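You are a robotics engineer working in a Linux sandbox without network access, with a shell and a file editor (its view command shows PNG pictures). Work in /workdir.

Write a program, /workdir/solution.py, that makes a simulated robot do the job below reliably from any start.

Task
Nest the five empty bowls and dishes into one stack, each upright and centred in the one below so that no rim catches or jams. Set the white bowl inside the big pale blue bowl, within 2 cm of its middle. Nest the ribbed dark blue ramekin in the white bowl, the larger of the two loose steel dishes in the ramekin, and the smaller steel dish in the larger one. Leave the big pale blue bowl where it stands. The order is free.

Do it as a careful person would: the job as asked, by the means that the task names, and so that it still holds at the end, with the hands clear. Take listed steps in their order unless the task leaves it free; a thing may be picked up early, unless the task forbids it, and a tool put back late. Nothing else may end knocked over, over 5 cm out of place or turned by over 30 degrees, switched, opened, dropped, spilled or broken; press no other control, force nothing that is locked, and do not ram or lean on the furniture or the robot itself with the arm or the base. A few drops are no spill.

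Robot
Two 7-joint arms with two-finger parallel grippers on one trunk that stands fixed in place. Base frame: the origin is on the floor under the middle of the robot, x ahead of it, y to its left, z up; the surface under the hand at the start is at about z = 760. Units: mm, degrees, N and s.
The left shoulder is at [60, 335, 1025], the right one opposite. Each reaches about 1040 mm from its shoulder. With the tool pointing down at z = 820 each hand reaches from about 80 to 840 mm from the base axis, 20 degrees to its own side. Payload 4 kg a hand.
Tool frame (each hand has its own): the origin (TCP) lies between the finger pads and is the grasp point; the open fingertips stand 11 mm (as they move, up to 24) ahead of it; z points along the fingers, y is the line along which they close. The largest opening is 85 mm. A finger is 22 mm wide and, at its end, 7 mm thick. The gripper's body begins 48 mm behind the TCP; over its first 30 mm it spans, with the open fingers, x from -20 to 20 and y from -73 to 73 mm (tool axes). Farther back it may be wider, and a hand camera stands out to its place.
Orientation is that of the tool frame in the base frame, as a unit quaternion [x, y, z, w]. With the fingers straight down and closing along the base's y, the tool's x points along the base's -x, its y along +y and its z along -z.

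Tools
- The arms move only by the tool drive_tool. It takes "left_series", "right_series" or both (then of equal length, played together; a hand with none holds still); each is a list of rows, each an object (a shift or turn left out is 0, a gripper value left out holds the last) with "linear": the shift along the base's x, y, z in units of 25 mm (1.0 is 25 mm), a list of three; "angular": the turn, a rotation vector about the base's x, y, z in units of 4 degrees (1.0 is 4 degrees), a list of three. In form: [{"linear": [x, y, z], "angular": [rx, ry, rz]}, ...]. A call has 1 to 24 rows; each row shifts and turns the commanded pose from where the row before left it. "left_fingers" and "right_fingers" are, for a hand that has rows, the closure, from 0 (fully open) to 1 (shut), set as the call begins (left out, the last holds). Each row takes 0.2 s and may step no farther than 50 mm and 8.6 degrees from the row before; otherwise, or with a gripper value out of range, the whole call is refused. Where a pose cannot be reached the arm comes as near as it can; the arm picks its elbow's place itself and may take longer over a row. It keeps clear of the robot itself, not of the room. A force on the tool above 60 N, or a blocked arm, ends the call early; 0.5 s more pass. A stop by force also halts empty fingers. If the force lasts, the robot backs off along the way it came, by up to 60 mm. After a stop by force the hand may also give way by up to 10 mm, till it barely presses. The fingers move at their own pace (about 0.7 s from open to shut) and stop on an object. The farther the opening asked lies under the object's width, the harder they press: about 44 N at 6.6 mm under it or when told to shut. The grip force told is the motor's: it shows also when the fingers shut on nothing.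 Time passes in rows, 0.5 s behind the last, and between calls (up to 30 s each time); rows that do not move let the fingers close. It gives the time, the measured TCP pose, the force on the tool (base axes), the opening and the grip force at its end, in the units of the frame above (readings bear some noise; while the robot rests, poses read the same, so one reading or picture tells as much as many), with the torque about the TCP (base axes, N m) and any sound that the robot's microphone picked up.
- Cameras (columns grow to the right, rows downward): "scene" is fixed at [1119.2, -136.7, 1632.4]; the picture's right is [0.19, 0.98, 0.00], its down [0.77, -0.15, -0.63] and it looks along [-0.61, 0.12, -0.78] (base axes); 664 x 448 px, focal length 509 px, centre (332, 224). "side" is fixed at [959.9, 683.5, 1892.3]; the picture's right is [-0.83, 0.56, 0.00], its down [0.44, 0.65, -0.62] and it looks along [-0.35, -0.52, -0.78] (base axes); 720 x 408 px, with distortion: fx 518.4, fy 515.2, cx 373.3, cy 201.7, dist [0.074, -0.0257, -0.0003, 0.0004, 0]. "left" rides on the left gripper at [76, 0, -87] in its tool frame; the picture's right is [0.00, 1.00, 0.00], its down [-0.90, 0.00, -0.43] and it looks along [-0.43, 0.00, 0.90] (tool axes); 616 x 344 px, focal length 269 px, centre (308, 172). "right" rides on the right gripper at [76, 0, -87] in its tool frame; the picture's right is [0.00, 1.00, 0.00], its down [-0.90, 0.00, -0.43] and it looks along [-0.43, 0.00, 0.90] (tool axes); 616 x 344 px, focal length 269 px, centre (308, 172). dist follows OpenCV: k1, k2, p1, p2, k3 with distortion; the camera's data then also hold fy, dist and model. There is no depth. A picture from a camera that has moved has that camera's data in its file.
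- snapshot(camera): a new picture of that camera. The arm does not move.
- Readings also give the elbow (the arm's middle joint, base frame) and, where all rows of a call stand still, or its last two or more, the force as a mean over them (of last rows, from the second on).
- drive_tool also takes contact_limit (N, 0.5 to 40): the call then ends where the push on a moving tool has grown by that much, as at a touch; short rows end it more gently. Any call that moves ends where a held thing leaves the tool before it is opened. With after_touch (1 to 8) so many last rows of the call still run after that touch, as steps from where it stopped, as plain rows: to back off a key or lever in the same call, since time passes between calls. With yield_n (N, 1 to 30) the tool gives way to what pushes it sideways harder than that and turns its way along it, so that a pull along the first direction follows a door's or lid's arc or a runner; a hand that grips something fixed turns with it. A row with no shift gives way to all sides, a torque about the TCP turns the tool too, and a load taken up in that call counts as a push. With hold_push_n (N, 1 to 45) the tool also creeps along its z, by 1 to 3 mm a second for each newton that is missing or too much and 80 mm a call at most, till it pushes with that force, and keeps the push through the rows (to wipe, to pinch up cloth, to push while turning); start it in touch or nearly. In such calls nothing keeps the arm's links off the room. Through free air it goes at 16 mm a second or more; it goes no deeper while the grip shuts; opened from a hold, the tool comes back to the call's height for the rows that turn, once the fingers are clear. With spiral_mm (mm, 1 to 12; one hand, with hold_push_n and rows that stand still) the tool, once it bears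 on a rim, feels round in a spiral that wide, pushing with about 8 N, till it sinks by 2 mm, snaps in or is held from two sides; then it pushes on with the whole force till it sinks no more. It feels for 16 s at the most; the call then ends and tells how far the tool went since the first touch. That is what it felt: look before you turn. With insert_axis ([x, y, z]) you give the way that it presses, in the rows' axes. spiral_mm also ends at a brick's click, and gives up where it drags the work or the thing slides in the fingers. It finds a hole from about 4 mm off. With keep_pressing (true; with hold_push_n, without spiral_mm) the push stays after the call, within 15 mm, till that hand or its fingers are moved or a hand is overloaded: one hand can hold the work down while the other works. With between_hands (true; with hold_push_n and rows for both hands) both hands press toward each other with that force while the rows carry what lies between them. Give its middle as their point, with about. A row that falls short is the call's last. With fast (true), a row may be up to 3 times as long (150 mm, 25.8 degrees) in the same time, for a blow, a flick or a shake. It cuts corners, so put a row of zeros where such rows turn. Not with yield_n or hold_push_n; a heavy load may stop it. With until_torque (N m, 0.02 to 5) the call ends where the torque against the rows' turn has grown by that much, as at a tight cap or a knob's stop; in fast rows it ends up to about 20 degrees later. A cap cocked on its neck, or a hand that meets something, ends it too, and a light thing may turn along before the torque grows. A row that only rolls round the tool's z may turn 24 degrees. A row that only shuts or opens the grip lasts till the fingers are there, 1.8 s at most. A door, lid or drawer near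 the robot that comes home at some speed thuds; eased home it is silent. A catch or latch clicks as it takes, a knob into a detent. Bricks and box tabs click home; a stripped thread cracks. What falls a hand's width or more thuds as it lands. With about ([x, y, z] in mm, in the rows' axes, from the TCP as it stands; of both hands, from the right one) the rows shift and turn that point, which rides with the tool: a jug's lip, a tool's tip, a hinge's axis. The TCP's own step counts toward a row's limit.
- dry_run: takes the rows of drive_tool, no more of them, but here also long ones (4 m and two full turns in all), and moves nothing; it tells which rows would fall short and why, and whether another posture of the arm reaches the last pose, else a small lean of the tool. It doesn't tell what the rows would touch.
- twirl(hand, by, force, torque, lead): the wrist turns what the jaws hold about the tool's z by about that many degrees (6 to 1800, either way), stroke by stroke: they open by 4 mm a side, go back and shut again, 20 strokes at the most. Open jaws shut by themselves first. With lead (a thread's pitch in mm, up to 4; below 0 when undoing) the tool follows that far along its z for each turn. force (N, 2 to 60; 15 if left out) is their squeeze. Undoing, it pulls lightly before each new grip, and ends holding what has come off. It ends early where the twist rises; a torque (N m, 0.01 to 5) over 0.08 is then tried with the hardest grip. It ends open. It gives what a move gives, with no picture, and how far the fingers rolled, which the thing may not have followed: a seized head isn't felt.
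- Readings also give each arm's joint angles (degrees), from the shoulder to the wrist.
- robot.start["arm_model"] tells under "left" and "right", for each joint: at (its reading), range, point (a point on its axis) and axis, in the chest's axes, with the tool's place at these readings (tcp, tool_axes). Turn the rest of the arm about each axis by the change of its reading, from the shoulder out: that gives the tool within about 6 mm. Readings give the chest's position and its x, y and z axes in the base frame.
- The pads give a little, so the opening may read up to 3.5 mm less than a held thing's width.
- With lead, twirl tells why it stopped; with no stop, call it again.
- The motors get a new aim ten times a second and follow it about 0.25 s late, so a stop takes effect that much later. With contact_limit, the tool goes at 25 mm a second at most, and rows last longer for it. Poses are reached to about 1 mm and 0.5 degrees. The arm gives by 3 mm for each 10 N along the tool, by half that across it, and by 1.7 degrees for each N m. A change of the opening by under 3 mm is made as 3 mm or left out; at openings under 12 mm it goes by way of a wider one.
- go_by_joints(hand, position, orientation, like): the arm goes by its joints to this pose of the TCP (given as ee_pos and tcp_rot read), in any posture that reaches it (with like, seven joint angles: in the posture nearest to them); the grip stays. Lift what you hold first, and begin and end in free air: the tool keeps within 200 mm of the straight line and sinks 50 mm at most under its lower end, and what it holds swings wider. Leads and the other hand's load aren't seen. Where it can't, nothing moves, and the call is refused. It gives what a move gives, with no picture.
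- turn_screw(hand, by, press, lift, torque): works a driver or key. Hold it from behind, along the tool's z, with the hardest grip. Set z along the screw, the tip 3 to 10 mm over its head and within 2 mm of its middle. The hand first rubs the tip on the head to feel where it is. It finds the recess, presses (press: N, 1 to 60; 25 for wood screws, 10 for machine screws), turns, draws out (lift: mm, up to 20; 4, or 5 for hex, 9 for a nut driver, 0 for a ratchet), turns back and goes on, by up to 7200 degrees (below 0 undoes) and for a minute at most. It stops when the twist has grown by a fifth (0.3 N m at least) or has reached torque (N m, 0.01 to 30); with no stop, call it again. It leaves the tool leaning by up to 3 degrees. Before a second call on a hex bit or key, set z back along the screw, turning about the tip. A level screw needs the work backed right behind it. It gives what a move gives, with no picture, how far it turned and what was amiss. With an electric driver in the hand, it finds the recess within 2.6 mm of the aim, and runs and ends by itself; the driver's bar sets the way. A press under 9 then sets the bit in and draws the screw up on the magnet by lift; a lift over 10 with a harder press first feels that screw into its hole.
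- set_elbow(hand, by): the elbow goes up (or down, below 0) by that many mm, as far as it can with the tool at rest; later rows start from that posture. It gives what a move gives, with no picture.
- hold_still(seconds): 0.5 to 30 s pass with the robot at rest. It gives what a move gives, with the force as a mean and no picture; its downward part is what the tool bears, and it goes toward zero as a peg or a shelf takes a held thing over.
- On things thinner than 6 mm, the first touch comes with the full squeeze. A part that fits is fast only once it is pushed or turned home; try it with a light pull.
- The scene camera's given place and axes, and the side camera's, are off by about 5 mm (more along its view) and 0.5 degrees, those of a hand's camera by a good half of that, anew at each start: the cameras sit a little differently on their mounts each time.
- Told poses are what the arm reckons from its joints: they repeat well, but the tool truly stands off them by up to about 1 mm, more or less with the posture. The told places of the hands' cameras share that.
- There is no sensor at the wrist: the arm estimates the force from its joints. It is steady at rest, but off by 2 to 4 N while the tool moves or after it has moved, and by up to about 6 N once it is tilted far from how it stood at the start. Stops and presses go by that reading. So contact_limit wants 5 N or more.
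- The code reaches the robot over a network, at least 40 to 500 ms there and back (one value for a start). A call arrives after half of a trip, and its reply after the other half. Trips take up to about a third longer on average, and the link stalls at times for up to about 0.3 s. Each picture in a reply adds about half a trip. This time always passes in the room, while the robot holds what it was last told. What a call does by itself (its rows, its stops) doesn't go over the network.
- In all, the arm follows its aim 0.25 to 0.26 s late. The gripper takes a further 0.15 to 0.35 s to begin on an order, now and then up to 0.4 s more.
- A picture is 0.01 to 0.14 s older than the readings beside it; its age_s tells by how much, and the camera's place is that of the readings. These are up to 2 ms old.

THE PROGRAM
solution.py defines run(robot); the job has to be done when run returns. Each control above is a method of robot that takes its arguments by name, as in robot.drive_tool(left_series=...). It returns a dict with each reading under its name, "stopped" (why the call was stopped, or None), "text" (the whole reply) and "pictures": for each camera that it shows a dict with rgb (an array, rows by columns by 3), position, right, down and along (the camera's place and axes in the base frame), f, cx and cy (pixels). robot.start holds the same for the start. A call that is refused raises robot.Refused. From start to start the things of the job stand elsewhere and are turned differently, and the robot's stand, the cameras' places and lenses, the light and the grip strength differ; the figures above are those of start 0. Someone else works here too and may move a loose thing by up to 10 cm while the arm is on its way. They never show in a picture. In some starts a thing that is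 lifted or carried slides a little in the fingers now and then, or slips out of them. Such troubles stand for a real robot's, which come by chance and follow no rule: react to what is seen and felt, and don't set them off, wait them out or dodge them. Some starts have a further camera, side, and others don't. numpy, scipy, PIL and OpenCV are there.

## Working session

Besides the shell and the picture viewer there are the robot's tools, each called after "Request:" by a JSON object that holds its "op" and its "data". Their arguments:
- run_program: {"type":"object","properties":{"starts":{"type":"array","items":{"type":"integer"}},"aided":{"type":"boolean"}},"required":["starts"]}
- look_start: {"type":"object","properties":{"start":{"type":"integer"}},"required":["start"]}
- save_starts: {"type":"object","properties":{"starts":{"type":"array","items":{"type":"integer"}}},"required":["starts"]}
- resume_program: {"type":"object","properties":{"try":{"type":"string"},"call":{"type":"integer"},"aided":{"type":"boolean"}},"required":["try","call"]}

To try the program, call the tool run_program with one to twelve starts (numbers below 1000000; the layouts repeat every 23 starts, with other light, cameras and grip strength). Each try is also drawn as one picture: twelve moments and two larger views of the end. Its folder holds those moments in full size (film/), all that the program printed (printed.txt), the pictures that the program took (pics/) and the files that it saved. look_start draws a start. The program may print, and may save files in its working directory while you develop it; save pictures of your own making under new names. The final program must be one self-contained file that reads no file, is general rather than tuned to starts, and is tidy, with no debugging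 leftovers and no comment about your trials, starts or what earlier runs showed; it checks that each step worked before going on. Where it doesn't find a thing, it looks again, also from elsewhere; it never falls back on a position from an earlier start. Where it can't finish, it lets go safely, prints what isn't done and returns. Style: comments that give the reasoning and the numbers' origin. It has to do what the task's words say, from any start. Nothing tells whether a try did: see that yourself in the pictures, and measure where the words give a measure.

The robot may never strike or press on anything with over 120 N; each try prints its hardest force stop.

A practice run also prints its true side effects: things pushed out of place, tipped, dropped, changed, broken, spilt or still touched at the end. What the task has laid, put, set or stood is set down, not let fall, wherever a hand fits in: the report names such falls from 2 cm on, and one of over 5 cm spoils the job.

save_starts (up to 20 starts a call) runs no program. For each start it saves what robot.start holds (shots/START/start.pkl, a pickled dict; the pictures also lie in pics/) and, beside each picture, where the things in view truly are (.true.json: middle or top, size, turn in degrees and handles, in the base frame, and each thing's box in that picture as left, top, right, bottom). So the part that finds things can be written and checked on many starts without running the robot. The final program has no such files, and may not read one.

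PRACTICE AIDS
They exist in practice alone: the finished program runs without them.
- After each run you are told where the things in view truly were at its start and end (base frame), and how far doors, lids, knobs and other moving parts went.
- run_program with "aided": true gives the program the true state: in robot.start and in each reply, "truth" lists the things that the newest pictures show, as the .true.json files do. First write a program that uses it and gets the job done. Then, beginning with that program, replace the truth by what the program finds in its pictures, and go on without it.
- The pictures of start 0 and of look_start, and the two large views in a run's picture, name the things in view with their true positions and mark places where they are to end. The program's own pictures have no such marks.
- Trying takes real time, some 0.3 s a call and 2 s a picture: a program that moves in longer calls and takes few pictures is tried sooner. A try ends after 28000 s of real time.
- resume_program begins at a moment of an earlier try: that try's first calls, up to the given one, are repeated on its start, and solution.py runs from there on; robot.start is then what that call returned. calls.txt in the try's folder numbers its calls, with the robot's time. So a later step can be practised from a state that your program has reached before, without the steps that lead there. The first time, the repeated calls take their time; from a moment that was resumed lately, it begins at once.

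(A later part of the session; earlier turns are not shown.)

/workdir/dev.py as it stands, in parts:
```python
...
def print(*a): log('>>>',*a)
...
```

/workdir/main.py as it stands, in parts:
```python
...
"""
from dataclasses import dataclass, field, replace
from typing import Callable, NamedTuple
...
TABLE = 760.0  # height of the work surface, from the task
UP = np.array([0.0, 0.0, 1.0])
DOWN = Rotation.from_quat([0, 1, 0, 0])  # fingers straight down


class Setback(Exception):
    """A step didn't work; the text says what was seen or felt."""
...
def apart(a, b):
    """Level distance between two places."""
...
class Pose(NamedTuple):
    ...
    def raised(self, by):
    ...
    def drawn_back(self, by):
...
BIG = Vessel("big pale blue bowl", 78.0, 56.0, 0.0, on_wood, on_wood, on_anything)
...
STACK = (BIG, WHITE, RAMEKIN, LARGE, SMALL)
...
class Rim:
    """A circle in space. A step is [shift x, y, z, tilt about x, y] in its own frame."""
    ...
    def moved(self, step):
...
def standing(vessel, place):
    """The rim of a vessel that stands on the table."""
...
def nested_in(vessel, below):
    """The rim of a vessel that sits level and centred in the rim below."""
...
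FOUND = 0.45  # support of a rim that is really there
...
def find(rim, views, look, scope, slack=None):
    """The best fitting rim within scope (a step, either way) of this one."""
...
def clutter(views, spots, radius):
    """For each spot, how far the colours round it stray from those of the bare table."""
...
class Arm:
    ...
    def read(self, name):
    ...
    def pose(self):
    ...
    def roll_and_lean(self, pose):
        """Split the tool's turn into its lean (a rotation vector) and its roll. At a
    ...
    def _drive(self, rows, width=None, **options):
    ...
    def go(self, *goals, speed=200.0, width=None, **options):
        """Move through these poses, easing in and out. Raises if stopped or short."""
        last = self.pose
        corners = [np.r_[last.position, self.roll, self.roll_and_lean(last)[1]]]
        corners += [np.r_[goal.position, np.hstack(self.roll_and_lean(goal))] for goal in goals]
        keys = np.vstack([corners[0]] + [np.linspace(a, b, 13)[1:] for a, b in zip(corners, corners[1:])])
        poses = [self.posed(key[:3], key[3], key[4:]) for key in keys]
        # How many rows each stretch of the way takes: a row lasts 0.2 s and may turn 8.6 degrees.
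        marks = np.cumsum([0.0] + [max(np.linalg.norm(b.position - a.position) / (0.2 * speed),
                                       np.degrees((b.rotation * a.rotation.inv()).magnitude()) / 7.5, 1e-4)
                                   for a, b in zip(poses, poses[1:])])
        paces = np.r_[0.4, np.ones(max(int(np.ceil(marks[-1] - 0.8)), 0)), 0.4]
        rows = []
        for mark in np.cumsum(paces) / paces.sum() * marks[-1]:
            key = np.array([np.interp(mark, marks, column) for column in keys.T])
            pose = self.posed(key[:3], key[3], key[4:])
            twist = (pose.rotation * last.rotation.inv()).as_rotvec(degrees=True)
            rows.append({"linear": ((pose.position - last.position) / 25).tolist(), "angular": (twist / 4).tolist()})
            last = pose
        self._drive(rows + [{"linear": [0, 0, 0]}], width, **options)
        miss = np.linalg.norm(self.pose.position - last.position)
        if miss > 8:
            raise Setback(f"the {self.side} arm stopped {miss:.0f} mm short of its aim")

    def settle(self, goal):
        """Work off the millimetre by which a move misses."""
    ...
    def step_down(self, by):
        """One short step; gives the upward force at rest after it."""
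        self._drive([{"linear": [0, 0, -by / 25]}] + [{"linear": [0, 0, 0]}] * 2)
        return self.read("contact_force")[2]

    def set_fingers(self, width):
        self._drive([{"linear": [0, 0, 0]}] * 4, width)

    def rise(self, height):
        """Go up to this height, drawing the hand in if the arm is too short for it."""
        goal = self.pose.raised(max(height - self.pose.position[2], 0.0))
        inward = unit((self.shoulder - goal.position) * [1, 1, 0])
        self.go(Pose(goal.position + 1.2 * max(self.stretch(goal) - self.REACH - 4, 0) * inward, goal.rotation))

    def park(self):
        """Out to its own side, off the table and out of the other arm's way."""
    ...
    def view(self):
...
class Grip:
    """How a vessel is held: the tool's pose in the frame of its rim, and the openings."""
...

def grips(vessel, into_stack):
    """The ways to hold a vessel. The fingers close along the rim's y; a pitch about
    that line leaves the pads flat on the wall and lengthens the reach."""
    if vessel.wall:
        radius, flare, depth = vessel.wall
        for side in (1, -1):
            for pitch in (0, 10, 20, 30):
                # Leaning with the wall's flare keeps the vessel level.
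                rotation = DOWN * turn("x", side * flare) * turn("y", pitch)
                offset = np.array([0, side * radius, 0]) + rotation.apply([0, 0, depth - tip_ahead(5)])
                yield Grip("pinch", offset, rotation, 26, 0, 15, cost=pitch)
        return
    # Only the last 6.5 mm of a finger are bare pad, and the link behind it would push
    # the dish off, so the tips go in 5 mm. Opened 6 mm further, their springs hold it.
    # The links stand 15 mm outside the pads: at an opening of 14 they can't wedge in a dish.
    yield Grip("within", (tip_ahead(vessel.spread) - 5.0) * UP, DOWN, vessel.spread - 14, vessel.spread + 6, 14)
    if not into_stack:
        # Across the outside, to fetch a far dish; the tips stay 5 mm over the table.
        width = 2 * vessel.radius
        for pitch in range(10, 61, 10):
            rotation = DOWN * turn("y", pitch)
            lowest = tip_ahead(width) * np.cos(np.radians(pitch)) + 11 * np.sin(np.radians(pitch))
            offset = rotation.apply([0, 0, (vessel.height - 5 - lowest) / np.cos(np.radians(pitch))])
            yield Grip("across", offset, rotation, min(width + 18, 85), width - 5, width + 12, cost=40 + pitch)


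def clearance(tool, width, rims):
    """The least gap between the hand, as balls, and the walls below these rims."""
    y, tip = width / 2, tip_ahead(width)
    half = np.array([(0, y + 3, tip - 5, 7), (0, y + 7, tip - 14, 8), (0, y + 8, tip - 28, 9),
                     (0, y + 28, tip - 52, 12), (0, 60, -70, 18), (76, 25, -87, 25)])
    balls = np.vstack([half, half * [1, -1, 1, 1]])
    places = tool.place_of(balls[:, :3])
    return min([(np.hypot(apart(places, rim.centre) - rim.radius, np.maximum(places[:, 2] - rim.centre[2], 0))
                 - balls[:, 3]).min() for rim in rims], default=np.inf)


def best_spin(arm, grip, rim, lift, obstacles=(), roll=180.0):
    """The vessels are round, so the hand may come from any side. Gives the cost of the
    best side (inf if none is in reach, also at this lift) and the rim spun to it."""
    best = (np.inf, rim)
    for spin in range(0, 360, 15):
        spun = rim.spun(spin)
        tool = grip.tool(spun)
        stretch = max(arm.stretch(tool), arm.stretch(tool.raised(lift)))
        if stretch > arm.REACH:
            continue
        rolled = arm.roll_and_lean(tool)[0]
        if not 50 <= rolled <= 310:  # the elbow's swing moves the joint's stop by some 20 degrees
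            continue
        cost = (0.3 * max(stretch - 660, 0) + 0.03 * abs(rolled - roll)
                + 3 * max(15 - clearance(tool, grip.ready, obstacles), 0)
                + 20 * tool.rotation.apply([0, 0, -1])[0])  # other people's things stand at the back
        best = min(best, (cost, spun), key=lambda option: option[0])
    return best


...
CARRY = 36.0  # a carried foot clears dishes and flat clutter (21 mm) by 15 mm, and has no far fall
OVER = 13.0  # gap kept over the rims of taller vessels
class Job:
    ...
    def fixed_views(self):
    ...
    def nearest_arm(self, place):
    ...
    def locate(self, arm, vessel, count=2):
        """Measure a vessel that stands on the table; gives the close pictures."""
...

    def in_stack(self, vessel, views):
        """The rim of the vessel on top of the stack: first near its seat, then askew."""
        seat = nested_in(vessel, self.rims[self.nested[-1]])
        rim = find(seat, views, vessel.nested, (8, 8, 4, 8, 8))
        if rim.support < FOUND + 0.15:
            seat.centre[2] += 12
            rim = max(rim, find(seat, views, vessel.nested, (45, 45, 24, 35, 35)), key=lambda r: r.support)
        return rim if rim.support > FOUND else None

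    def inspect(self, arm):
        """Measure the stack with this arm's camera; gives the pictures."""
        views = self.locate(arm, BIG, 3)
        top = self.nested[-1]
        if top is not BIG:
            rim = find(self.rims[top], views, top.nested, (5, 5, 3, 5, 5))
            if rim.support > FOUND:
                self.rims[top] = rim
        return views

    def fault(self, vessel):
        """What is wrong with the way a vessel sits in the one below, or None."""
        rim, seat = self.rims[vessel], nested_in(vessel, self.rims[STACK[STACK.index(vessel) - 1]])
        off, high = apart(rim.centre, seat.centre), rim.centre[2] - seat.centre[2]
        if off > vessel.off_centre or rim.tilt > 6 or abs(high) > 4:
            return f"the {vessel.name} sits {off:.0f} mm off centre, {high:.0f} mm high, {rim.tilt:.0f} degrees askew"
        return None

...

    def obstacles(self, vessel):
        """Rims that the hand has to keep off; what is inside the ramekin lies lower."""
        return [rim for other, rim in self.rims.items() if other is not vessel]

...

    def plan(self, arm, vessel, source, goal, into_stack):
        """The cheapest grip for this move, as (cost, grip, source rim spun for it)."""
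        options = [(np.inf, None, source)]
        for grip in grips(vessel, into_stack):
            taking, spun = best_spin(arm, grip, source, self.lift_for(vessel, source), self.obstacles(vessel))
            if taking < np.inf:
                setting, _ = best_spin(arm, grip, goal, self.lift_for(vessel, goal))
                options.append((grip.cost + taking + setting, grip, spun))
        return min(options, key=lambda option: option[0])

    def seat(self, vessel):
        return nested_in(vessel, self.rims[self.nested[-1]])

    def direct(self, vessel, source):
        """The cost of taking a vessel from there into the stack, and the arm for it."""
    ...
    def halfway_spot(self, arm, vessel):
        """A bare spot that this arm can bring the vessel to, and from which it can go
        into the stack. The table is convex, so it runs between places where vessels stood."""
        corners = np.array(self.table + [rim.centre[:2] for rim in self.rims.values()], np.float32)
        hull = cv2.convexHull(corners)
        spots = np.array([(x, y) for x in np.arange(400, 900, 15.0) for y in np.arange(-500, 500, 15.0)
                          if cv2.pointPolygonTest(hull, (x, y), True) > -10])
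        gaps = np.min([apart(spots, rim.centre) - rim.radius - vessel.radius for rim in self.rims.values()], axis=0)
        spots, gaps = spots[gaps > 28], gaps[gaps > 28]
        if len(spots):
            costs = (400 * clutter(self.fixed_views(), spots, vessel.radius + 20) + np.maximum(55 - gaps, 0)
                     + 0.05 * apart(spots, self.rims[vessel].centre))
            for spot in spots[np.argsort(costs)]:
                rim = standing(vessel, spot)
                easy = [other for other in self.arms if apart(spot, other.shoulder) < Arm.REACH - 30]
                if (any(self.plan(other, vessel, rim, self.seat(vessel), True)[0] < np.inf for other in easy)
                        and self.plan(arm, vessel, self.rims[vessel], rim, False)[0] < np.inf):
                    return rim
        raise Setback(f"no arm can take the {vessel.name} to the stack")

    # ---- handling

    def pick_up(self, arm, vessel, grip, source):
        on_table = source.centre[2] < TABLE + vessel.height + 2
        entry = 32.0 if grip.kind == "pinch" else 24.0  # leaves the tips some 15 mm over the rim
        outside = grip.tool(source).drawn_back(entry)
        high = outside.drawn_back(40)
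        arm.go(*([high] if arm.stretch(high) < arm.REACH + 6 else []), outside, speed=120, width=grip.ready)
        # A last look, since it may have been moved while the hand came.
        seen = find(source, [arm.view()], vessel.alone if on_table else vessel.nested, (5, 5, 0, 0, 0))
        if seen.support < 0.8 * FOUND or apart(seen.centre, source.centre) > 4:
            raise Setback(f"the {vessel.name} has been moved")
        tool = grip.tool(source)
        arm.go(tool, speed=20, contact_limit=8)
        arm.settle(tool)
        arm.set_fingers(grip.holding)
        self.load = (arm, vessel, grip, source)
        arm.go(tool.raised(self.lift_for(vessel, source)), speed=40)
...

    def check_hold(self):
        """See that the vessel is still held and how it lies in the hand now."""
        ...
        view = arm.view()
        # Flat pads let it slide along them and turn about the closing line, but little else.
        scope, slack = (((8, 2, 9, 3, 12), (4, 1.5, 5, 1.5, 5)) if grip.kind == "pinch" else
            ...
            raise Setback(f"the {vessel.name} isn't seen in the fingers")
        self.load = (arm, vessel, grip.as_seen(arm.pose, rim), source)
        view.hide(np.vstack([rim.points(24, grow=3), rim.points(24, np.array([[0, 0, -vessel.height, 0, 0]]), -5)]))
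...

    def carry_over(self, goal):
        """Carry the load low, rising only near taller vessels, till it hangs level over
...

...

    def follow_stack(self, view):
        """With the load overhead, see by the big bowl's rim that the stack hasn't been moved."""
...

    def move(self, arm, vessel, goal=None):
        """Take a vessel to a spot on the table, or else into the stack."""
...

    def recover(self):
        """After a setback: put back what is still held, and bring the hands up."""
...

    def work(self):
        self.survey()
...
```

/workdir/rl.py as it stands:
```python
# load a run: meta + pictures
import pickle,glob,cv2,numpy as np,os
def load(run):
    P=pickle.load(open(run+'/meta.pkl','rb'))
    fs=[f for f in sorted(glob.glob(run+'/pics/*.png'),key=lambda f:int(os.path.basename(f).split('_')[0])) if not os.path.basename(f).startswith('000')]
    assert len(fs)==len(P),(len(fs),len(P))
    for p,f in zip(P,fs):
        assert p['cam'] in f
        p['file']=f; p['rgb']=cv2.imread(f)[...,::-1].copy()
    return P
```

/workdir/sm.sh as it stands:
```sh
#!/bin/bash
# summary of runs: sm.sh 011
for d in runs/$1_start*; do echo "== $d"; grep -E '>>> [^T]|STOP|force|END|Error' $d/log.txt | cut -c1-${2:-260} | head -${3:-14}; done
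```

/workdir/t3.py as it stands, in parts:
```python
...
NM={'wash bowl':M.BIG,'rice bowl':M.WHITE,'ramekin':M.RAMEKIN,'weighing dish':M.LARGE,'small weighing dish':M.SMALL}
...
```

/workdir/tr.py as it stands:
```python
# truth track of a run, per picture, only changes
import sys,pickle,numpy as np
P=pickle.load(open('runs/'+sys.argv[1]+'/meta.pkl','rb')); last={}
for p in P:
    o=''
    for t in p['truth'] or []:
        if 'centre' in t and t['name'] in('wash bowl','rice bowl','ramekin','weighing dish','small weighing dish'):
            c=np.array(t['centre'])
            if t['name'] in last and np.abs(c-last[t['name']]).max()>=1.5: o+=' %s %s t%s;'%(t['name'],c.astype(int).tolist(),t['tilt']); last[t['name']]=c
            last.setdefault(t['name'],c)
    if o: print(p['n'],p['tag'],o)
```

View /workdir/v/a.png

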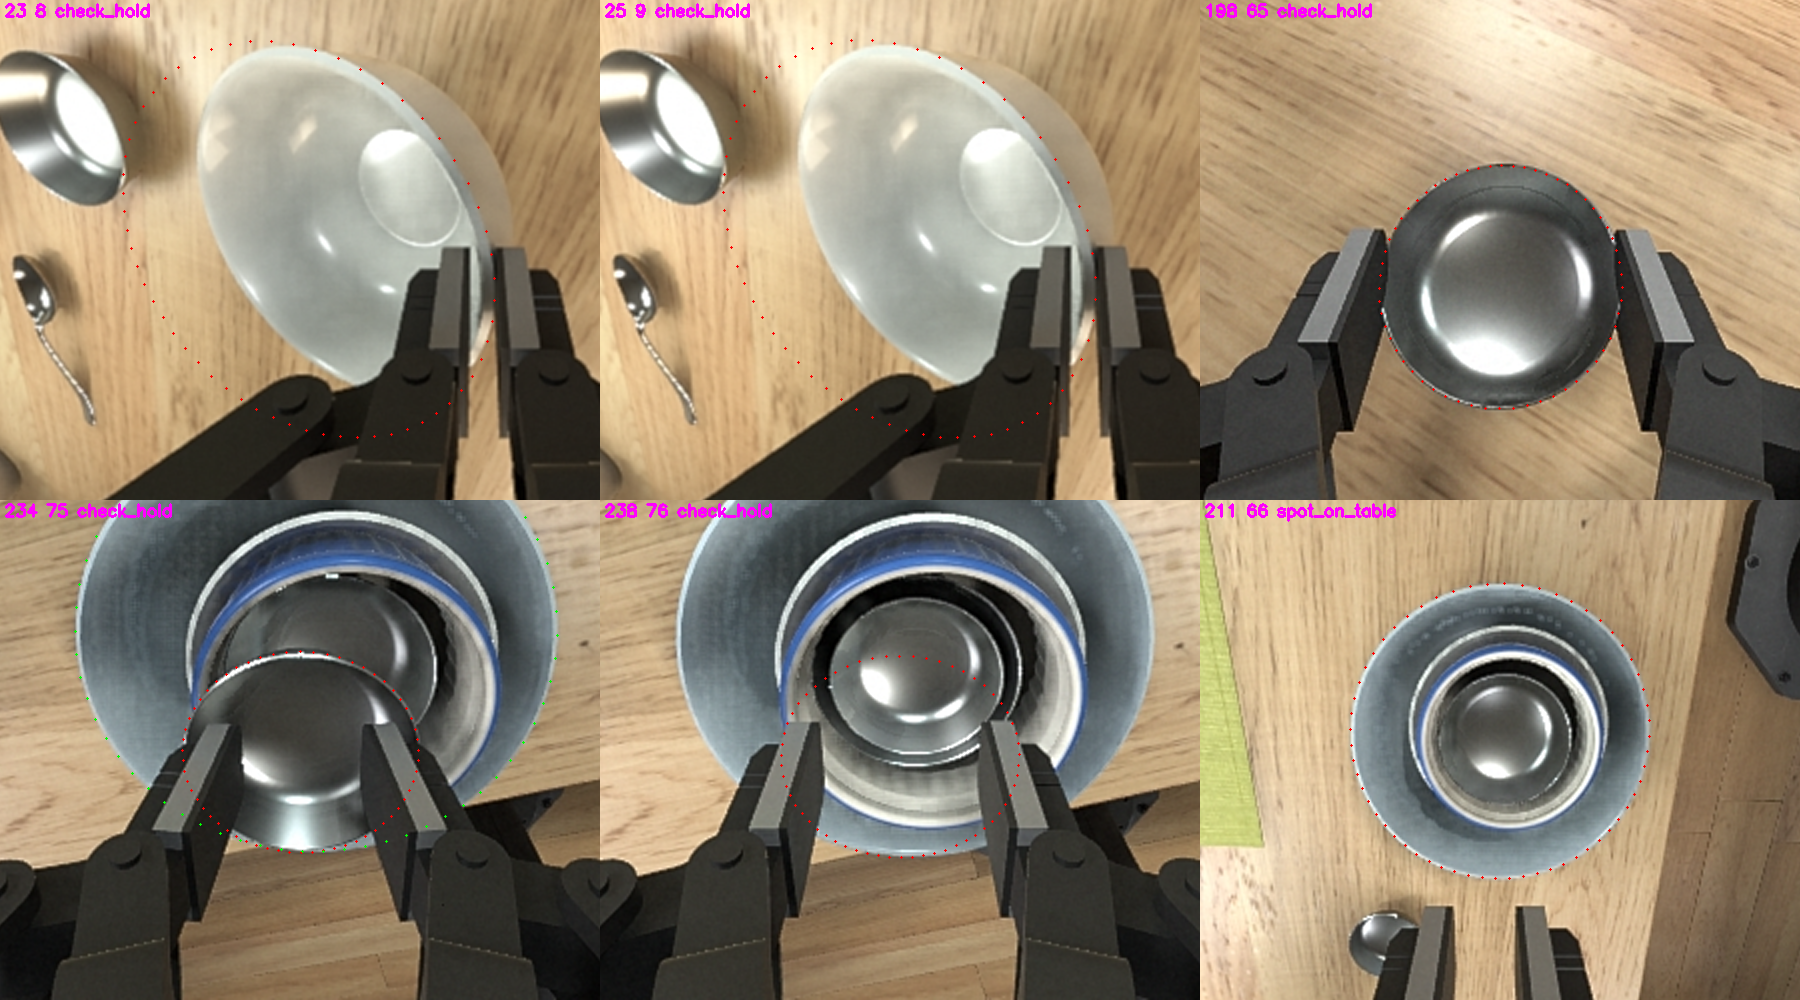

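```bash
cd /workdir && python3 - <<'E'
s=open('main.py').read()
def rep(a,b,n=1):
    global s
    assert s.count(a)==n,(a,s.count(a)); s=s.replace(a,b)
def between(a,b,new):
    global s
    i=s.index(a); j=s.index(b,i); s=s[:i]+new+s[j:]

rep('''        self._drive([{"linear": [0, 0, 0]}] * 4, width)
''','''        self._drive([STILL] * 4, width)
        if abs(self.read("width") - width) > 3 and self.read("grip_force") < 10:  # they began late
            self._drive([STILL] * 4)
''')
rep('rows + [{"linear": [0, 0, 0]}]','rows + [STILL]')
rep('[{"linear": [0, 0, -by / 25]}] + [{"linear": [0, 0, 0]}] * 2','[{"linear": [0, 0, -by / 25]}, STILL, STILL]')
rep('''DOWN = Rotation.from_quat([0, 1, 0, 0])  # fingers straight down
''','''DOWN = Rotation.from_quat([0, 1, 0, 0])  # fingers straight down
STILL = {"linear": [0, 0, 0]}  # a row that lets time pass
''')
rep('''                yield Grip("pinch", offset, rotation, 26, 0, 15, cost=pitch)''',
'''                # The wall is 4 to 7 mm thick; opened past 12 mm, the outer finger meets the big bowl.
                yield Grip("pinch", offset, rotation, 26, 0, 12, cost=pitch)''')
rep('''(0, 60, -70, 18), (76, 25, -87, 25)])''','''(0, 60, -70, 18), (76, 25, -87, 25),
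                     (0, 15, -75, 35), (0, 0, -125, 48), (0, 0, -180, 50), (0, 0, -240, 55)])''')
rep('''        cost = (0.3 * max(stretch - 660, 0) + 0.03 * abs(rolled - roll)
                + 3 * max(15 - clearance(tool, grip.ready, obstacles), 0)
''','''        gap = clearance(tool, grip.ready, obstacles)
        cost = (0.3 * max(stretch - 660, 0) + 0.03 * abs(rolled - roll) + 3 * max(15 - gap, 0) + 200 * (gap < 0)
''')
between("    def in_stack(","    def fault(",'''    def in_stack(self, vessel, views):
        """Measure a vessel that is on top of the stack: first near its seat, then askew."""
        seat = self.seat(vessel)
        rim = find(seat, views, vessel.nested, (12, 12, 4, 8, 8))
        if rim.support < FOUND + 0.15:
            seat.centre[2] += 12
            rim = max(rim, find(seat, views, vessel.nested, (45, 45, 24, 35, 35)), key=lambda r: r.support)
        if rim.support > FOUND:
            self.rims[vessel] = rim
        return rim.support > FOUND

    def inspect(self, arm):
        """Measure the stack with this arm's camera; gives the pictures."""
        views = self.locate(arm, BIG, 3)
        top = self.nested[-1]
        if top is not BIG and not self.in_stack(top, views):
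            raise Setback(f"the {top.name} isn't seen in the stack any more")
        return views

''')
rep('''        rim, seat = self.rims[vessel], nested_in(vessel, self.rims[STACK[STACK.index(vessel) - 1]])
''','''        rim, seat = self.rims[vessel], self.seat(vessel)
''')
rep('''        return nested_in(vessel, self.rims[self.nested[-1]])''','''        return nested_in(vessel, self.rims[STACK[STACK.index(vessel) - 1]])''')
rep('''                setting, _ = best_spin(arm, grip, goal, self.lift_for(vessel, goal))
''','''                setting, _ = best_spin(arm, grip, goal, self.lift_for(vessel, goal), self.obstacles(vessel, goal))
''')
rep("self.lift_for(vessel, source), self.obstacles(vessel))","self.lift_for(vessel, source), self.obstacles(vessel, source))")
between("    def obstacles(","    def plan(",'''    def others(self, vessel):
        return [rim for other, rim in self.rims.items() if other is not vessel]

    def obstacles(self, vessel, place):
        """Rims that the hand has to keep off there; those that the place lies in are
        the same from all sides, and the grips are made to fit them."""
        return [rim for rim in self.others(vessel) if apart(rim.centre, place.centre) > 15]

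    def lift_for(self, vessel, rim):
        """How far a vessel has to rise from this place to travel."""
        near = [other.centre[2] + OVER for other in self.others(vessel)
                if apart(other.centre, rim.centre) < other.radius + vessel.radius + 25]
        return max(near + [TABLE + CARRY]) + vessel.height - rim.centre[2]

''')
between("        if len(spots):\n            costs","    # ---- handling",'''        finishers = [other for other in self.arms if self.plan(other, vessel, seat, seat, True)[0] < np.inf]
        if len(spots) and finishers:
            for other in self.arms:
                other.park()  # out of the fixed cameras' way
            # Beyond 670 mm from its shoulder, an upright hand is near the end of its reach.
            strain = {other: np.maximum(apart(spots, other.shoulder) - 670, 0) for other in self.arms}
            costs = (400 * clutter(self.fixed_views(), spots, vessel.radius + 20) + np.maximum(55 - gaps, 0)
                     + 0.05 * apart(spots, self.rims[vessel].centre)
                     + strain[arm] + 3 * np.min([strain[other] for other in finishers], axis=0))
            for spot in spots[np.argsort(costs)[:40]]:
                rim = standing(vessel, spot)
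                if max(self.direct(vessel, rim)[0], self.plan(arm, vessel, self.rims[vessel], rim, False)[0]) < 200:
                    return rim
        raise Setback(f"no arm can take the {vessel.name} to the stack")

''')
rep('''        corners = np.array(self.table''','''        seat = self.seat(vessel)
        corners = np.array(self.table''')
rep("high = outside.drawn_back(40)","high = outside.raised(45)")
between("        # Flat pads let it slide","        self.load = (arm, vessel, grip.as_seen",'''        expected = grip.rim(arm.pose, vessel)
        rim = find(expected, [view], vessel.held, *PLAY[grip.kind])
        if rim.support < FOUND + 0.1 and arm.grips_something():  # it may hang by its very edge
            rim = max(rim, find(expected.moved([0, 0, -10, 0, 0]), [view], vessel.held, (10, 6, 14, 22, 25)),
                      key=lambda r: r.support)
        if rim.support < FOUND or not (grip.kind == "within" or arm.grips_something()):
            raise Setback(f"the {vessel.name} isn't seen in the fingers")
''')
rep('''def grips(vessel''','''# How far a held rim may stray in each kind of grip, and how far it is likely to. Flat pads
# let it slide along them and turn about the closing line; spread tips keep it centred.
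PLAY = {"pinch": ((8, 2, 9, 3, 12), (4, 1.5, 5, 1.5, 5)),
        "across": ((6, 2, 5, 3, 12), (3, 0.5, 3, 1.5, 5)),
        "within": ((3, 2, 3, 4, 8), (0.5, 0.5, 1.5, 2, 3))}


def grips(vessel''')
rep('''    def rise(self''','''    def grips_something(self):
        """The motor's force also shows when the fingers are shut on nothing."""
        return self.read("grip_force") > 8 and self.read("width") > 2

    def rise(self''')
between("    def carry_over(","    def follow_stack(",'''    def way_to(self, goal):
        """The load's way till it hangs level over the goal: low, rising only near taller
        vessels. Gives its rims along the way and the goal's, spun as the hand will set it."""
        arm, vessel, grip, _ = self.load
        cost, goal = best_spin(arm, grip, goal, self.lift_for(vessel, goal), self.obstacles(vessel, goal), arm.roll)
        if cost == np.inf:
            raise Setback(f"the place for the {vessel.name} is out of reach")
        start = grip.rim(arm.pose, vessel)
        spins = [np.degrees(np.arctan2(rim.frame[1, 0], rim.frame[0, 0])) for rim in (start, goal)]
        rolled = arm.roll_and_lean(grip.tool(goal))[0] - arm.roll
        spin = rolled + (spins[1] - spins[0] - rolled + 180) % 360 - 180  # the way the wrist can go
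        shares = np.linspace(0, 1, int(apart(start.centre, goal.centre) / 10 + abs(spin) / 30) + 2)
        way = [Rim(start.centre + share * (goal.centre - start.centre), vessel.radius).spun(spins[0] + share * spin)
               for share in shares]
        for rim in way:
            rim.centre[2] += self.lift_for(vessel, rim)
            while clearance(grip.tool(rim), grip.holding, self.others(vessel)) < 8:
                rim.centre[2] += 4
        centres = np.array([rim.centre for rim in way])
        for rim in way:  # ramps of two up for one along, in place of steps
            rim.centre[2] = max(centres[:, 2] - 2 * apart(centres, rim.centre))
        return way, goal

    def carry_over(self, goal):
        """Carry the load to above the goal; gives the goal, spun. A load that has slid
        would catch on a rim, so the hold is checked again before the first climb."""
        arm = self.load[0]
        way, spun = self.way_to(goal)
        level = next((i for i, rim in enumerate(way) if rim.centre[2] > way[0].centre[2] + 1), 0)
        if level > 3:
            arm.go(*map(self.load[2].tool, way[:level]), speed=90)
            self.check_hold()
            way, spun = self.way_to(goal)
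        arm.go(*map(self.load[2].tool, way), speed=90)
        return spun

    def set_down(self, goal):
        """Lower the load till it is borne, let go and draw the hand back."""
        arm, vessel, grip, _ = self.load
        tool = grip.tool(goal)
        above = Pose(np.r_[tool.position[:2], arm.pose.position[2]], tool.rotation)
        arm.go(above)
        arm.go(tool.raised(3.5), speed=15, contact_limit=8)
        arm.settle(tool.raised(3.5))
        # At rest the force is steady to 0.5 N, and the arm takes 3 N for a millimetre.
        free = arm.step_down(1.0)
        for _ in range(9):
            force = arm.step_down(1.0)
            if force > free + 2.0:
                break
            free = min(free, force)
        if grip.kind == "within":
            arm.step_down(-3.5)  # closing tips reach 3 mm further, and would drag the dish aside
        self.let_go()
        self.rims[vessel] = goal

    def let_go(self):
        arm, _, grip, _ = self.load
        arm.set_fingers(grip.loose)
        self.load = None
        arm.go(arm.pose.drawn_back(30), speed=40)
        arm.rise(arm.pose.position[2] + 35)

''')
between("    def recover(","    def work(",'''    def put_back(self):
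        """Bring what is still held back to where it came from. If it isn't seen in the
        hand, it is to be looked for right below."""
        arm, vessel, grip, source = self.load
        try:
            arm.rise(arm.pose.position[2] + max(self.lift_for(vessel, grip.rim(arm.pose, vessel)), 0))
            self.check_hold()
            self.set_down(self.carry_over(replace(source, frame=np.eye(3))))
        except Setback:
            if self.load:
                hanging = self.load[2].rim(arm.pose, vessel)
                self.rims[vessel] = standing(vessel, hanging.centre)
                if arm.grips_something():
                    with suppress(Setback):  # the stop at the touch is what is wanted
                        arm.go(arm.pose.raised(TABLE + vessel.height - hanging.centre[2]), speed=10, contact_limit=6)
                self.let_go()

    def recover(self):
        """After a setback: empty the hand and bring both up."""
        with suppress(Setback):
            if self.load:
                self.put_back()
        for arm in self.arms:
            with suppress(Setback):
                if arm.pose.position[2] < 890:
                    arm.rise(900)

    def nest(self, vessel):
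        """One go at getting a vessel into the stack. Gives True once it is seen to sit well."""
        if apart(self.rims[vessel].centre, self.rims[BIG].centre) > BIG.radius + vessel.radius:
            cost, arm = self.direct(vessel, self.rims[vessel])
            if cost == np.inf:
                arm = self.nearest_arm(self.rims[vessel].centre)
                if arm.mount is None:
                    self.inspect(arm)
                self.locate(arm, vessel)
                if self.direct(vessel, self.rims[vessel])[0] == np.inf:
                    self.move(arm, vessel, self.halfway_spot(arm, vessel))
                return False
            self.inspect(arm)
            self.locate(arm, vessel)
        else:
            # It came down in or by the stack: unless it sits well, take it up and set it anew.
            arm = self.nearest_arm(self.rims[BIG].centre)
            if not self.in_stack(vessel, self.locate(arm, BIG, 3)):
                self.locate(arm, vessel)
                return False
            if not self.fault(vessel):
                return True
        self.move(arm, vessel)
        if not self.in_stack(vessel, self.locate(arm, BIG, 3)):
            raise Setback(f"the {vessel.name} isn't seen in the stack")
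        if self.fault(vessel):
            raise Setback(self.fault(vessel))
        return True

''')
rep("from dataclasses import","from contextlib import suppress\nfrom dataclasses import")
open('main.py','w').write(s)
E
python3 -m pyflakes main.py 2>/dev/null; python3 -c "import main"; cat main.py dev.py > solution.py
```

```text
(no output)
```

```bash
cd /workdir && python3 - <<'E'
s=open('main.py').read()
a='''                self.locate(arm, vessel)
                return False
            if not self.fault(vessel):
                return True
'''
assert a in s
s=s.replace(a,'''                self.locate(arm, vessel)
            elif not self.fault(vessel):
                return True
''')
open('main.py','w').write(s)
E
cat main.py dev.py > solution.py
cat > t6.py <<'E'
# support of in_stack for present and absent vessels
import rl,glob,sys,numpy as np,main as M
from t3 import NM,view
from multiprocessing import Pool
names=list(NM)
def one(run):
    P=rl.load(run); out=[]
    for i,p in enumerate(P):
        fs=[f for f in p.get('finds',[]) if f['who']=='spot_on_table' and f['nv']==3 and f['n']=='wash bowl']
        if not fs: continue
        f=fs[-1]; vs=[view(q) for q in P[i-2:i+1]]
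        for v in vs: v.mount=np.array(f['mount'])[:3]
        T={t['name']:t['centre'] for t in p['truth'] if 'centre' in t}
        inn=[n for n in names if n in T and M.apart(T[n],f['centre'])<20 and T[n][2]<830]
        lvl=max(names.index(n) for n in inn) if inn else 0
        below=M.standing(M.BIG,T.get(names[lvl],f['centre']))
        for k in (lvl,lvl+1):
            if 0<k<5:
                V=M.STACK[k]; seat=M.nested_in(V,below)
                a=M.find(seat,vs,V.nested,(12,12,4,8,8)); b=a
                if k>lvl:
                    s2=M.nested_in(V,below); s2.centre[2]+=12; b=M.find(s2,vs,V.nested,(45,45,24,35,35))
                out.append((names[k],k==lvl,a.support,b.support,b.centre[2]-seat.centre[2],b.tilt))
    return out
if __name__=='__main__':
    res={}
    for o in Pool(2).map(one,sorted(sum([glob.glob('runs/'+a) for a in sys.argv[1:]],[]))):
        for n,pr,*v in o: res.setdefault((n,pr),[]).append(v)
    for k,v in sorted(res.items()):
        v=np.array(v); print(k,len(v),'near: %.2f..%.2f'%(v[:,0].min(),v[:,0].max()),'wide: %.2f..%.2f'%(v[:,1].min(),v[:,1].max()),v[v[:,1].argmax(),2:].round(1))
E
OMP_NUM_THREADS=1 timeout 570 python3 t6.py '011*'
```

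```text
('ramekin', False) 13 near: 0.12..0.30 wide: 0.18..0.31 [-10.1  24.4]
('ramekin', True) 12 near: 0.82..0.93 wide: 0.82..0.93 [0.6 1.3]
('rice bowl', False) 7 near: 0.08..0.15 wide: 0.11..0.28 [23.4 27.3]
('rice bowl', True) 13 near: 0.88..0.98 wide: 0.88..0.98 [0.5 0.2]
('small weighing dish', False) 12 near: 0.29..0.40 wide: 0.34..0.46 [12.2 26.8]
('small weighing dish', True) 7 near: 0.66..0.85 wide: 0.66..0.85 [1.1 1.4]
('weighing dish', False) 12 near: 0.11..0.19 wide: 0.28..0.41 [36.8 27.3]
('weighing dish', True) 12 near: 0.58..0.84 wide: 0.58..0.84 [0.7 0.5]
```

```bash
cd /workdir && python3 - <<'E'
s=open('main.py').read()
i=s.index('        """Measure a vessel that is on top'); j=s.index("    def inspect(")
s=s[:i]+'''        """Measure a vessel on top of the stack, first near its seat, then askew; gives whether
        it is there. The stack is full of rings, so a wider search needs more support."""
        seat = self.seat(vessel)
        for guess, scope, least in ((seat, (12, 12, 4, 8, 8), FOUND + 0.03),
                                    (seat.moved([0, 0, 12, 0, 0]), (45, 45, 24, 35, 35), FOUND + 0.1)):
            rim = find(guess, views, vessel.nested, scope)
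            if rim.support > least:
                self.rims[vessel] = rim
                return True
        return False

'''+s[j:]
open('main.py','w').write(s)
E
cat main.py dev.py > solution.py
```

```text
(no output)
```

Request:
{"op": "run_program", "data": {"starts": [21,7,6,9,13,14,16,24], "aided": true}}

```text
start 21: the program ran to its end; ended at 234 s after 133 calls; force stops 0; side effects: none; picture: runs/012_start21/film.png
truly, at the start (base frame, mm): rice bowl middle [708.0, 428.0, 783.0], turned 22.0 degrees; wash bowl top [664.0, 131.0, 767.0], turned 37.0 degrees; ramekin middle [740.0, -330.0, 783.0], turned -18.0 degrees; weighing dish middle [932.0, 254.0, 771.0], turned 97.0 degrees; small weighing dish middle [618.0, -254.0, 768.0], turned -45.0 degrees
truly, at the end (base frame, mm): rice bowl middle [665.0, 131.0, 790.0], turned 6.0 degrees; wash bowl top [664.0, 131.0, 767.0], turned 37.0 degrees; ramekin middle [665.0, 131.0, 816.0], turned -5.0 degrees; weighing dish middle [716.0, 296.0, 771.0], turned 83.0 degrees; small weighing dish middle [618.0, -254.0, 768.0], turned -45.0 degrees
truly, parts that move: tare key slides from 0 (shut) to 1 (open) mm: -0 at the start, -0 to -0 on the way, -0 at the end; mode key slides from 0 (shut) to 1 (open) mm: -0 at the start, -0 to -0 on the way, -0 at the end; power key slides from 0 (shut) to 1 (open) mm: -0 at the start, -0 to -0 on the way, -0 at the end; left work table drawer slides from 0 (shut) to 661 (open) mm: 0 at the start, 0 to 0 on the way, 0 at the end; tester slider slides from 0 (shut) to 20 (open) mm: 0 at the start, 0 to 0 on the way, 0 at the end; weight case lid turns from 0 (shut) to 92 (open) degrees: -0 at the start, -0 to -0 on the way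, -0 at the end; tester needle turns from -44 (shut) to 46 (open) degrees: -44 at the start, -44 to -44 on the way, -44 at the end

start 7: the program ran to its end; ended at 406 s after 221 calls; force stops 0; side effects: none; picture: runs/012_start7/film.png
truly, at the start (base frame, mm): rice bowl middle [660.0, 217.0, 783.0], turned -83.0 degrees; wash bowl top [596.0, -36.0, 767.0], turned -70.0 degrees; ramekin middle [596.0, -496.0, 783.0], turned -84.0 degrees; weighing dish middle [809.0, 255.0, 771.0], turned -57.0 degrees; small weighing dish middle [720.0, -200.0, 768.0], turned -90.0 degrees; wash bowl middle [596.0, -36.0, 788.0], turned -70.0 degrees
truly, at the end (base frame, mm): rice bowl middle [594.0, -36.0, 790.0], turned -98.0 degrees; wash bowl top [595.0, -36.0, 767.0], turned -69.0 degrees; ramekin middle [594.0, -37.0, 816.0], turned -36.0 degrees; weighing dish middle [595.0, -37.0, 811.0], turned -70.0 degrees; small weighing dish middle [593.0, -37.0, 813.0], turned -75.0 degrees
truly, parts that move: tare key slides from 0 (shut) to 1 (open) mm: -0 at the start, -0 to -0 on the way, -0 at the end; mode key slides from 0 (shut) to 1 (open) mm: -0 at the start, -0 to -0 on the way, -0 at the end; power key slides from 0 (shut) to 1 (open) mm: -0 at the start, -0 to -0 on the way, -0 at the end; tester slider slides from 0 (shut) to 20 (open) mm: 0 at the start, 0 to 0 on the way, 0 at the end; left work table drawer slides from 0 (shut) to 661 (open) mm: 0 at the start, 0 to 0 on the way, 0 at the end; weight case lid turns from 0 (shut) to 92 (open) degrees: -0 at the start, -0 to -0 on the way, -0 at the end; case hook turns from 0 (shut) to 70 (open) degrees: 0 at the start, 0 to 0 on the way, 0 at the end

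start 6: the program ran to its end; ended at 321 s after 190 calls; force stops 0; side effects: none; picture: runs/012_start6/film.png
truly, at the start (base frame, mm): rice bowl middle [552.0, 338.0, 783.0], turned -144.0 degrees; wash bowl top [595.0, 117.0, 767.0], turned -128.0 degrees; ramekin middle [578.0, -402.0, 783.0], turned 138.0 degrees; weighing dish middle [732.0, 367.0, 771.0], turned 17.0 degrees; small weighing dish middle [660.0, -236.0, 768.0], turned -169.0 degrees; wash bowl middle [595.0, 117.0, 788.0], turned -128.0 degrees; teaspoon middle [850.0, 420.0, 767.0], turned -82.0 degrees; tester slider middle [794.0, -387.0, 777.0], slid to 0.0 (shut 0.0, open 20.0); calibration weight middle [896.0, -179.0, 795.0], turned -74.0 degrees
truly, at the end (base frame, mm): rice bowl middle [596.0, 116.0, 790.0], turned -159.0 degrees; wash bowl top [595.0, 117.0, 767.0], turned -128.0 degrees; ramekin middle [596.0, 116.0, 815.0], turned -111.0 degrees; weighing dish middle [595.0, 115.0, 811.0], turned -13.0 degrees; small weighing dish middle [595.0, 116.0, 813.0], turned -138.0 degrees
truly, parts that move: tester slider slides from 0 (shut) to 20 (open) mm: 0 at the start, 0 to 0 on the way, 0 at the end; tare key slides from 0 (shut) to 1 (open) mm: -0 at the start, -0 to -0 on the way, -0 at the end; mode key slides from 0 (shut) to 1 (open) mm: -0 at the start, -0 to -0 on the way, -0 at the end; power key slides from 0 (shut) to 1 (open) mm: -0 at the start, -0 to -0 on the way, -0 at the end; weight case lid turns from 0 (shut) to 92 (open) degrees: -0 at the start, -0 to -0 on the way, -0 at the end; case hook turns from 0 (shut) to 70 (open) degrees: 0 at the start, 0 to 0 on the way, 0 at the end; tester needle turns from -44 (shut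) to 46 (open) degrees: -44 at the start, -44 to -44 on the way, -44 at the end

start 9: the program ran to its end; ended at 442 s after 213 calls; force stops 0; side effects: none; picture: runs/012_start9/film.png
truly, at the start (base frame, mm): rice bowl middle [606.0, 117.0, 783.0], turned -73.0 degrees; wash bowl top [605.0, -115.0, 767.0], turned 89.0 degrees; ramekin middle [707.0, -265.0, 783.0], turned 166.0 degrees; weighing dish middle [575.0, 257.0, 771.0], turned 9.0 degrees; small weighing dish middle [574.0, -424.0, 768.0], turned -77.0 degrees; wash bowl middle [605.0, -115.0, 788.0], turned 89.0 degrees; tester slider middle [794.0, -437.0, 777.0], slid to 0.0 (shut 0.0, open 20.0)
truly, at the end (base frame, mm): rice bowl middle [603.0, -116.0, 790.0], turned -91.0 degrees; wash bowl top [605.0, -115.0, 767.0], turned 89.0 degrees; ramekin middle [603.0, -116.0, 816.0], turned -179.0 degrees; weighing dish middle [603.0, -116.0, 811.0], turned -22.0 degrees; small weighing dish middle [603.0, -116.0, 813.0], turned -46.0 degrees
truly, parts that move: tester slider slides from 0 (shut) to 20 (open) mm: 0 at the start, 0 to 0 on the way, 0 at the end; tare key slides from 0 (shut) to 1 (open) mm: -0 at the start, -0 to -0 on the way, -0 at the end; mode key slides from 0 (shut) to 1 (open) mm: -0 at the start, -0 to -0 on the way, -0 at the end; power key slides from 0 (shut) to 1 (open) mm: -0 at the start, -0 to -0 on the way, -0 at the end; left work table drawer slides from 0 (shut) to 661 (open) mm: 0 at the start, 0 to 0 on the way, 0 at the end; case hook turns from 0 (shut) to 70 (open) degrees: 0 at the start, 0 to 0 on the way, 0 at the end; tester needle turns from -44 (shut) to 46 (open) degrees: -44 at the start, -44 to -44 on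 the way, -44 at the end; weight case lid turns from 0 (shut) to 92 (open) degrees: -0 at the start, -0 to -0 on the way, -0 at the end

start 13: the program ran to its end; ended at 347 s after 188 calls; force stops 0; side effects: none; picture: runs/012_start13/film.png
truly, at the start (base frame, mm): rice bowl middle [598.0, 233.0, 783.0], turned -52.0 degrees; wash bowl top [649.0, 36.0, 767.0], turned 67.0 degrees; ramekin middle [571.0, -421.0, 783.0], turned -14.0 degrees; weighing dish middle [531.0, 378.0, 771.0], turned -100.0 degrees; small weighing dish middle [695.0, -179.0, 768.0], turned 171.0 degrees; wash bowl middle [649.0, 36.0, 788.0], turned 67.0 degrees; tester slider middle [794.0, -337.0, 777.0], slid to 0.0 (shut 0.0, open 20.0); calibration weight middle [896.0, -129.0, 795.0], turned -74.0 degrees
truly, at the end (base frame, mm): rice bowl middle [646.0, 35.0, 790.0], turned -67.0 degrees; wash bowl top [647.0, 36.0, 767.0], turned 67.0 degrees; ramekin middle [646.0, 36.0, 815.0], turned -45.0 degrees; weighing dish middle [646.0, 35.0, 811.0], turned -130.0 degrees; small weighing dish middle [648.0, 35.0, 813.0], turned -175.0 degrees
truly, parts that move: tester slider slides from 0 (shut) to 20 (open) mm: 0 at the start, 0 to 0 on the way, 0 at the end; tare key slides from 0 (shut) to 1 (open) mm: -0 at the start, -0 to -0 on the way, -0 at the end; mode key slides from 0 (shut) to 1 (open) mm: -0 at the start, -0 to -0 on the way, -0 at the end; power key slides from 0 (shut) to 1 (open) mm: -0 at the start, -0 to -0 on the way, -0 at the end; weight case lid turns from 0 (shut) to 92 (open) degrees: -0 at the start, -0 to -0 on the way, -0 at the end; tester needle turns from -44 (shut) to 46 (open) degrees: -44 at the start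, -44 to -44 on the way, -44 at the end

start 14: the program ran to its end; ended at 400 s after 184 calls; force stops 0; side effects: none; picture: runs/012_start14/film.png
truly, at the start (base frame, mm): rice bowl middle [510.0, 367.0, 783.0], turned 117.0 degrees; wash bowl top [610.0, 26.0, 767.0], turned -168.0 degrees; ramekin middle [548.0, -206.0, 783.0], turned -142.0 degrees; weighing dish middle [609.0, 205.0, 771.0], turned 168.0 degrees; small weighing dish middle [673.0, -199.0, 768.0], turned 98.0 degrees; wash bowl middle [610.0, 26.0, 788.0], turned -168.0 degrees; teaspoon middle [800.0, 470.0, 767.0], turned -82.0 degrees
truly, at the end (base frame, mm): rice bowl middle [611.0, 26.0, 790.0], turned 84.0 degrees; wash bowl top [610.0, 26.0, 767.0], turned -168.0 degrees; ramekin middle [610.0, 26.0, 815.0], turned -101.0 degrees; weighing dish middle [611.0, 26.0, 811.0], turned 153.0 degrees; small weighing dish middle [610.0, 27.0, 813.0], turned 114.0 degrees
truly, parts that move: tare key slides from 0 (shut) to 1 (open) mm: -0 at the start, -0 to -0 on the way, -0 at the end; mode key slides from 0 (shut) to 1 (open) mm: -0 at the start, -0 to -0 on the way, -0 at the end; power key slides from 0 (shut) to 1 (open) mm: -0 at the start, -0 to -0 on the way, -0 at the end; tester slider slides from 0 (shut) to 20 (open) mm: 0 at the start, 0 to 0 on the way, 0 at the end; left work table drawer slides from 0 (shut) to 661 (open) mm: 0 at the start, 0 to 0 on the way, 0 at the end; weight case lid turns from 0 (shut) to 92 (open) degrees: -0 at the start, -0 to -0 on the way, -0 at the end; case hook turns from 0 (shut) to 70 (open) degrees: 0 at the start, 0 to 0 on the way, 0 at the end; tester needle turns from -44 (shut) to 46 (open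) degrees: -44 at the start, -44 to -44 on the way, -44 at the end

start 16: the program ran to its end; ended at 324 s after 194 calls; force stops 0; side effects: none; picture: runs/012_start16/film.png
truly, at the start (base frame, mm): rice bowl middle [553.0, 101.0, 783.0], turned 47.0 degrees; wash bowl top [536.0, -93.0, 767.0], turned -86.0 degrees; ramekin middle [545.0, -516.0, 783.0], turned -55.0 degrees; weighing dish middle [664.0, 267.0, 771.0], turned 102.0 degrees; small weighing dish middle [522.0, -328.0, 768.0], turned -149.0 degrees; tester slider middle [744.0, -437.0, 777.0], slid to 0.0 (shut 0.0, open 20.0); wash bowl middle [536.0, -93.0, 788.0], turned -86.0 degrees; battery tester middle [766.0, -470.0, 770.0], turned -90.0 degrees; calibration weight middle [846.0, -229.0, 795.0], turned -74.0 degrees
truly, at the end (base frame, mm): rice bowl middle [536.0, -94.0, 790.0], turned 31.0 degrees; wash bowl top [536.0, -93.0, 767.0], turned -86.0 degrees; ramekin middle [536.0, -94.0, 816.0], turned 5.0 degrees; weighing dish middle [536.0, -93.0, 811.0], turned -48.0 degrees; small weighing dish middle [537.0, -93.0, 813.0], turned -120.0 degrees; tester slider middle [744.0, -437.0, 777.0], slid to 0.0 (shut 0.0, open 20.0); beaker middle [770.0, 565.0, 795.0], turned -90.0 degrees; battery tester middle [766.0, -470.0, 770.0], turned -90.0 degrees
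truly, parts that move: tester slider slides from 0 (shut) to 20 (open) mm: 0 at the start, 0 to 0 on the way, 0 at the end; tare key slides from 0 (shut) to 1 (open) mm: -0 at the start, -0 to -0 on the way, -0 at the end; mode key slides from 0 (shut) to 1 (open) mm: -0 at the start, -0 to -0 on the way, -0 at the end; power key slides from 0 (shut) to 1 (open) mm: -0 at the start, -0 to -0 on the way, -0 at the end; left work table drawer slides from 0 (shut) to 661 (open) mm: 0 at the start, 0 to 0 on the way, 0 at the end; case hook turns from 0 (shut) to 70 (open) degrees: 0 at the start, 0 to 0 on the way, 0 at the end; right work table drawer slides from 0 (shut) to 661 (open) mm: 0 at the start, 0 to 0 on the way, 0 at the end; weight case lid turns from 0 (shut) to 92 (open) degrees: -0 at the start, -0 to -0 on the way, -0 at the end

start 24: the program ran to its end; ended at 333 s after 187 calls; force stops 0; side effects: none; picture: runs/012_start24/film.png
truly, at the start (base frame, mm): rice bowl middle [664.0, 110.0, 783.0], turned -166.0 degrees; wash bowl top [623.0, -52.0, 767.0], turned 84.0 degrees; ramekin middle [630.0, -434.0, 783.0], turned -22.0 degrees; weighing dish middle [643.0, 433.0, 771.0], turned 20.0 degrees; small weighing dish middle [720.0, -212.0, 768.0], turned -170.0 degrees; wash bowl middle [623.0, -52.0, 788.0], turned 84.0 degrees
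truly, at the end (base frame, mm): rice bowl middle [622.0, -53.0, 790.0], turned -180.0 degrees; wash bowl top [623.0, -52.0, 767.0], turned 84.0 degrees; ramekin middle [622.0, -53.0, 815.0], turned 20.0 degrees; weighing dish middle [623.0, -53.0, 810.0], turned -25.0 degrees; small weighing dish middle [623.0, -53.0, 812.0], turned -151.0 degrees
truly, parts that move: tare key slides from 0 (shut) to 1 (open) mm: -0 at the start, -0 to -0 on the way, -0 at the end; mode key slides from 0 (shut) to 1 (open) mm: -0 at the start, -0 to -0 on the way, -0 at the end; power key slides from 0 (shut) to 1 (open) mm: -0 at the start, -0 to -0 on the way, -0 at the end; tester slider slides from 0 (shut) to 20 (open) mm: 0 at the start, 0 to 0 on the way, 0 at the end; left work table drawer slides from 0 (shut) to 661 (open) mm: 0 at the start, 0 to 0 on the way, 0 at the end; case hook turns from 0 (shut) to 70 (open) degrees: 0 at the start, 0 to 0 on the way, 0 at the end; weight case lid turns from 0 (shut) to 92 (open) degrees: -0 at the start, -0 to -0 on the way, -0 at the end; tester needle turns from -44 (shut) to 46 (open) degrees: -44 at the start, -44 to -44 on the way, -44 at the end
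```

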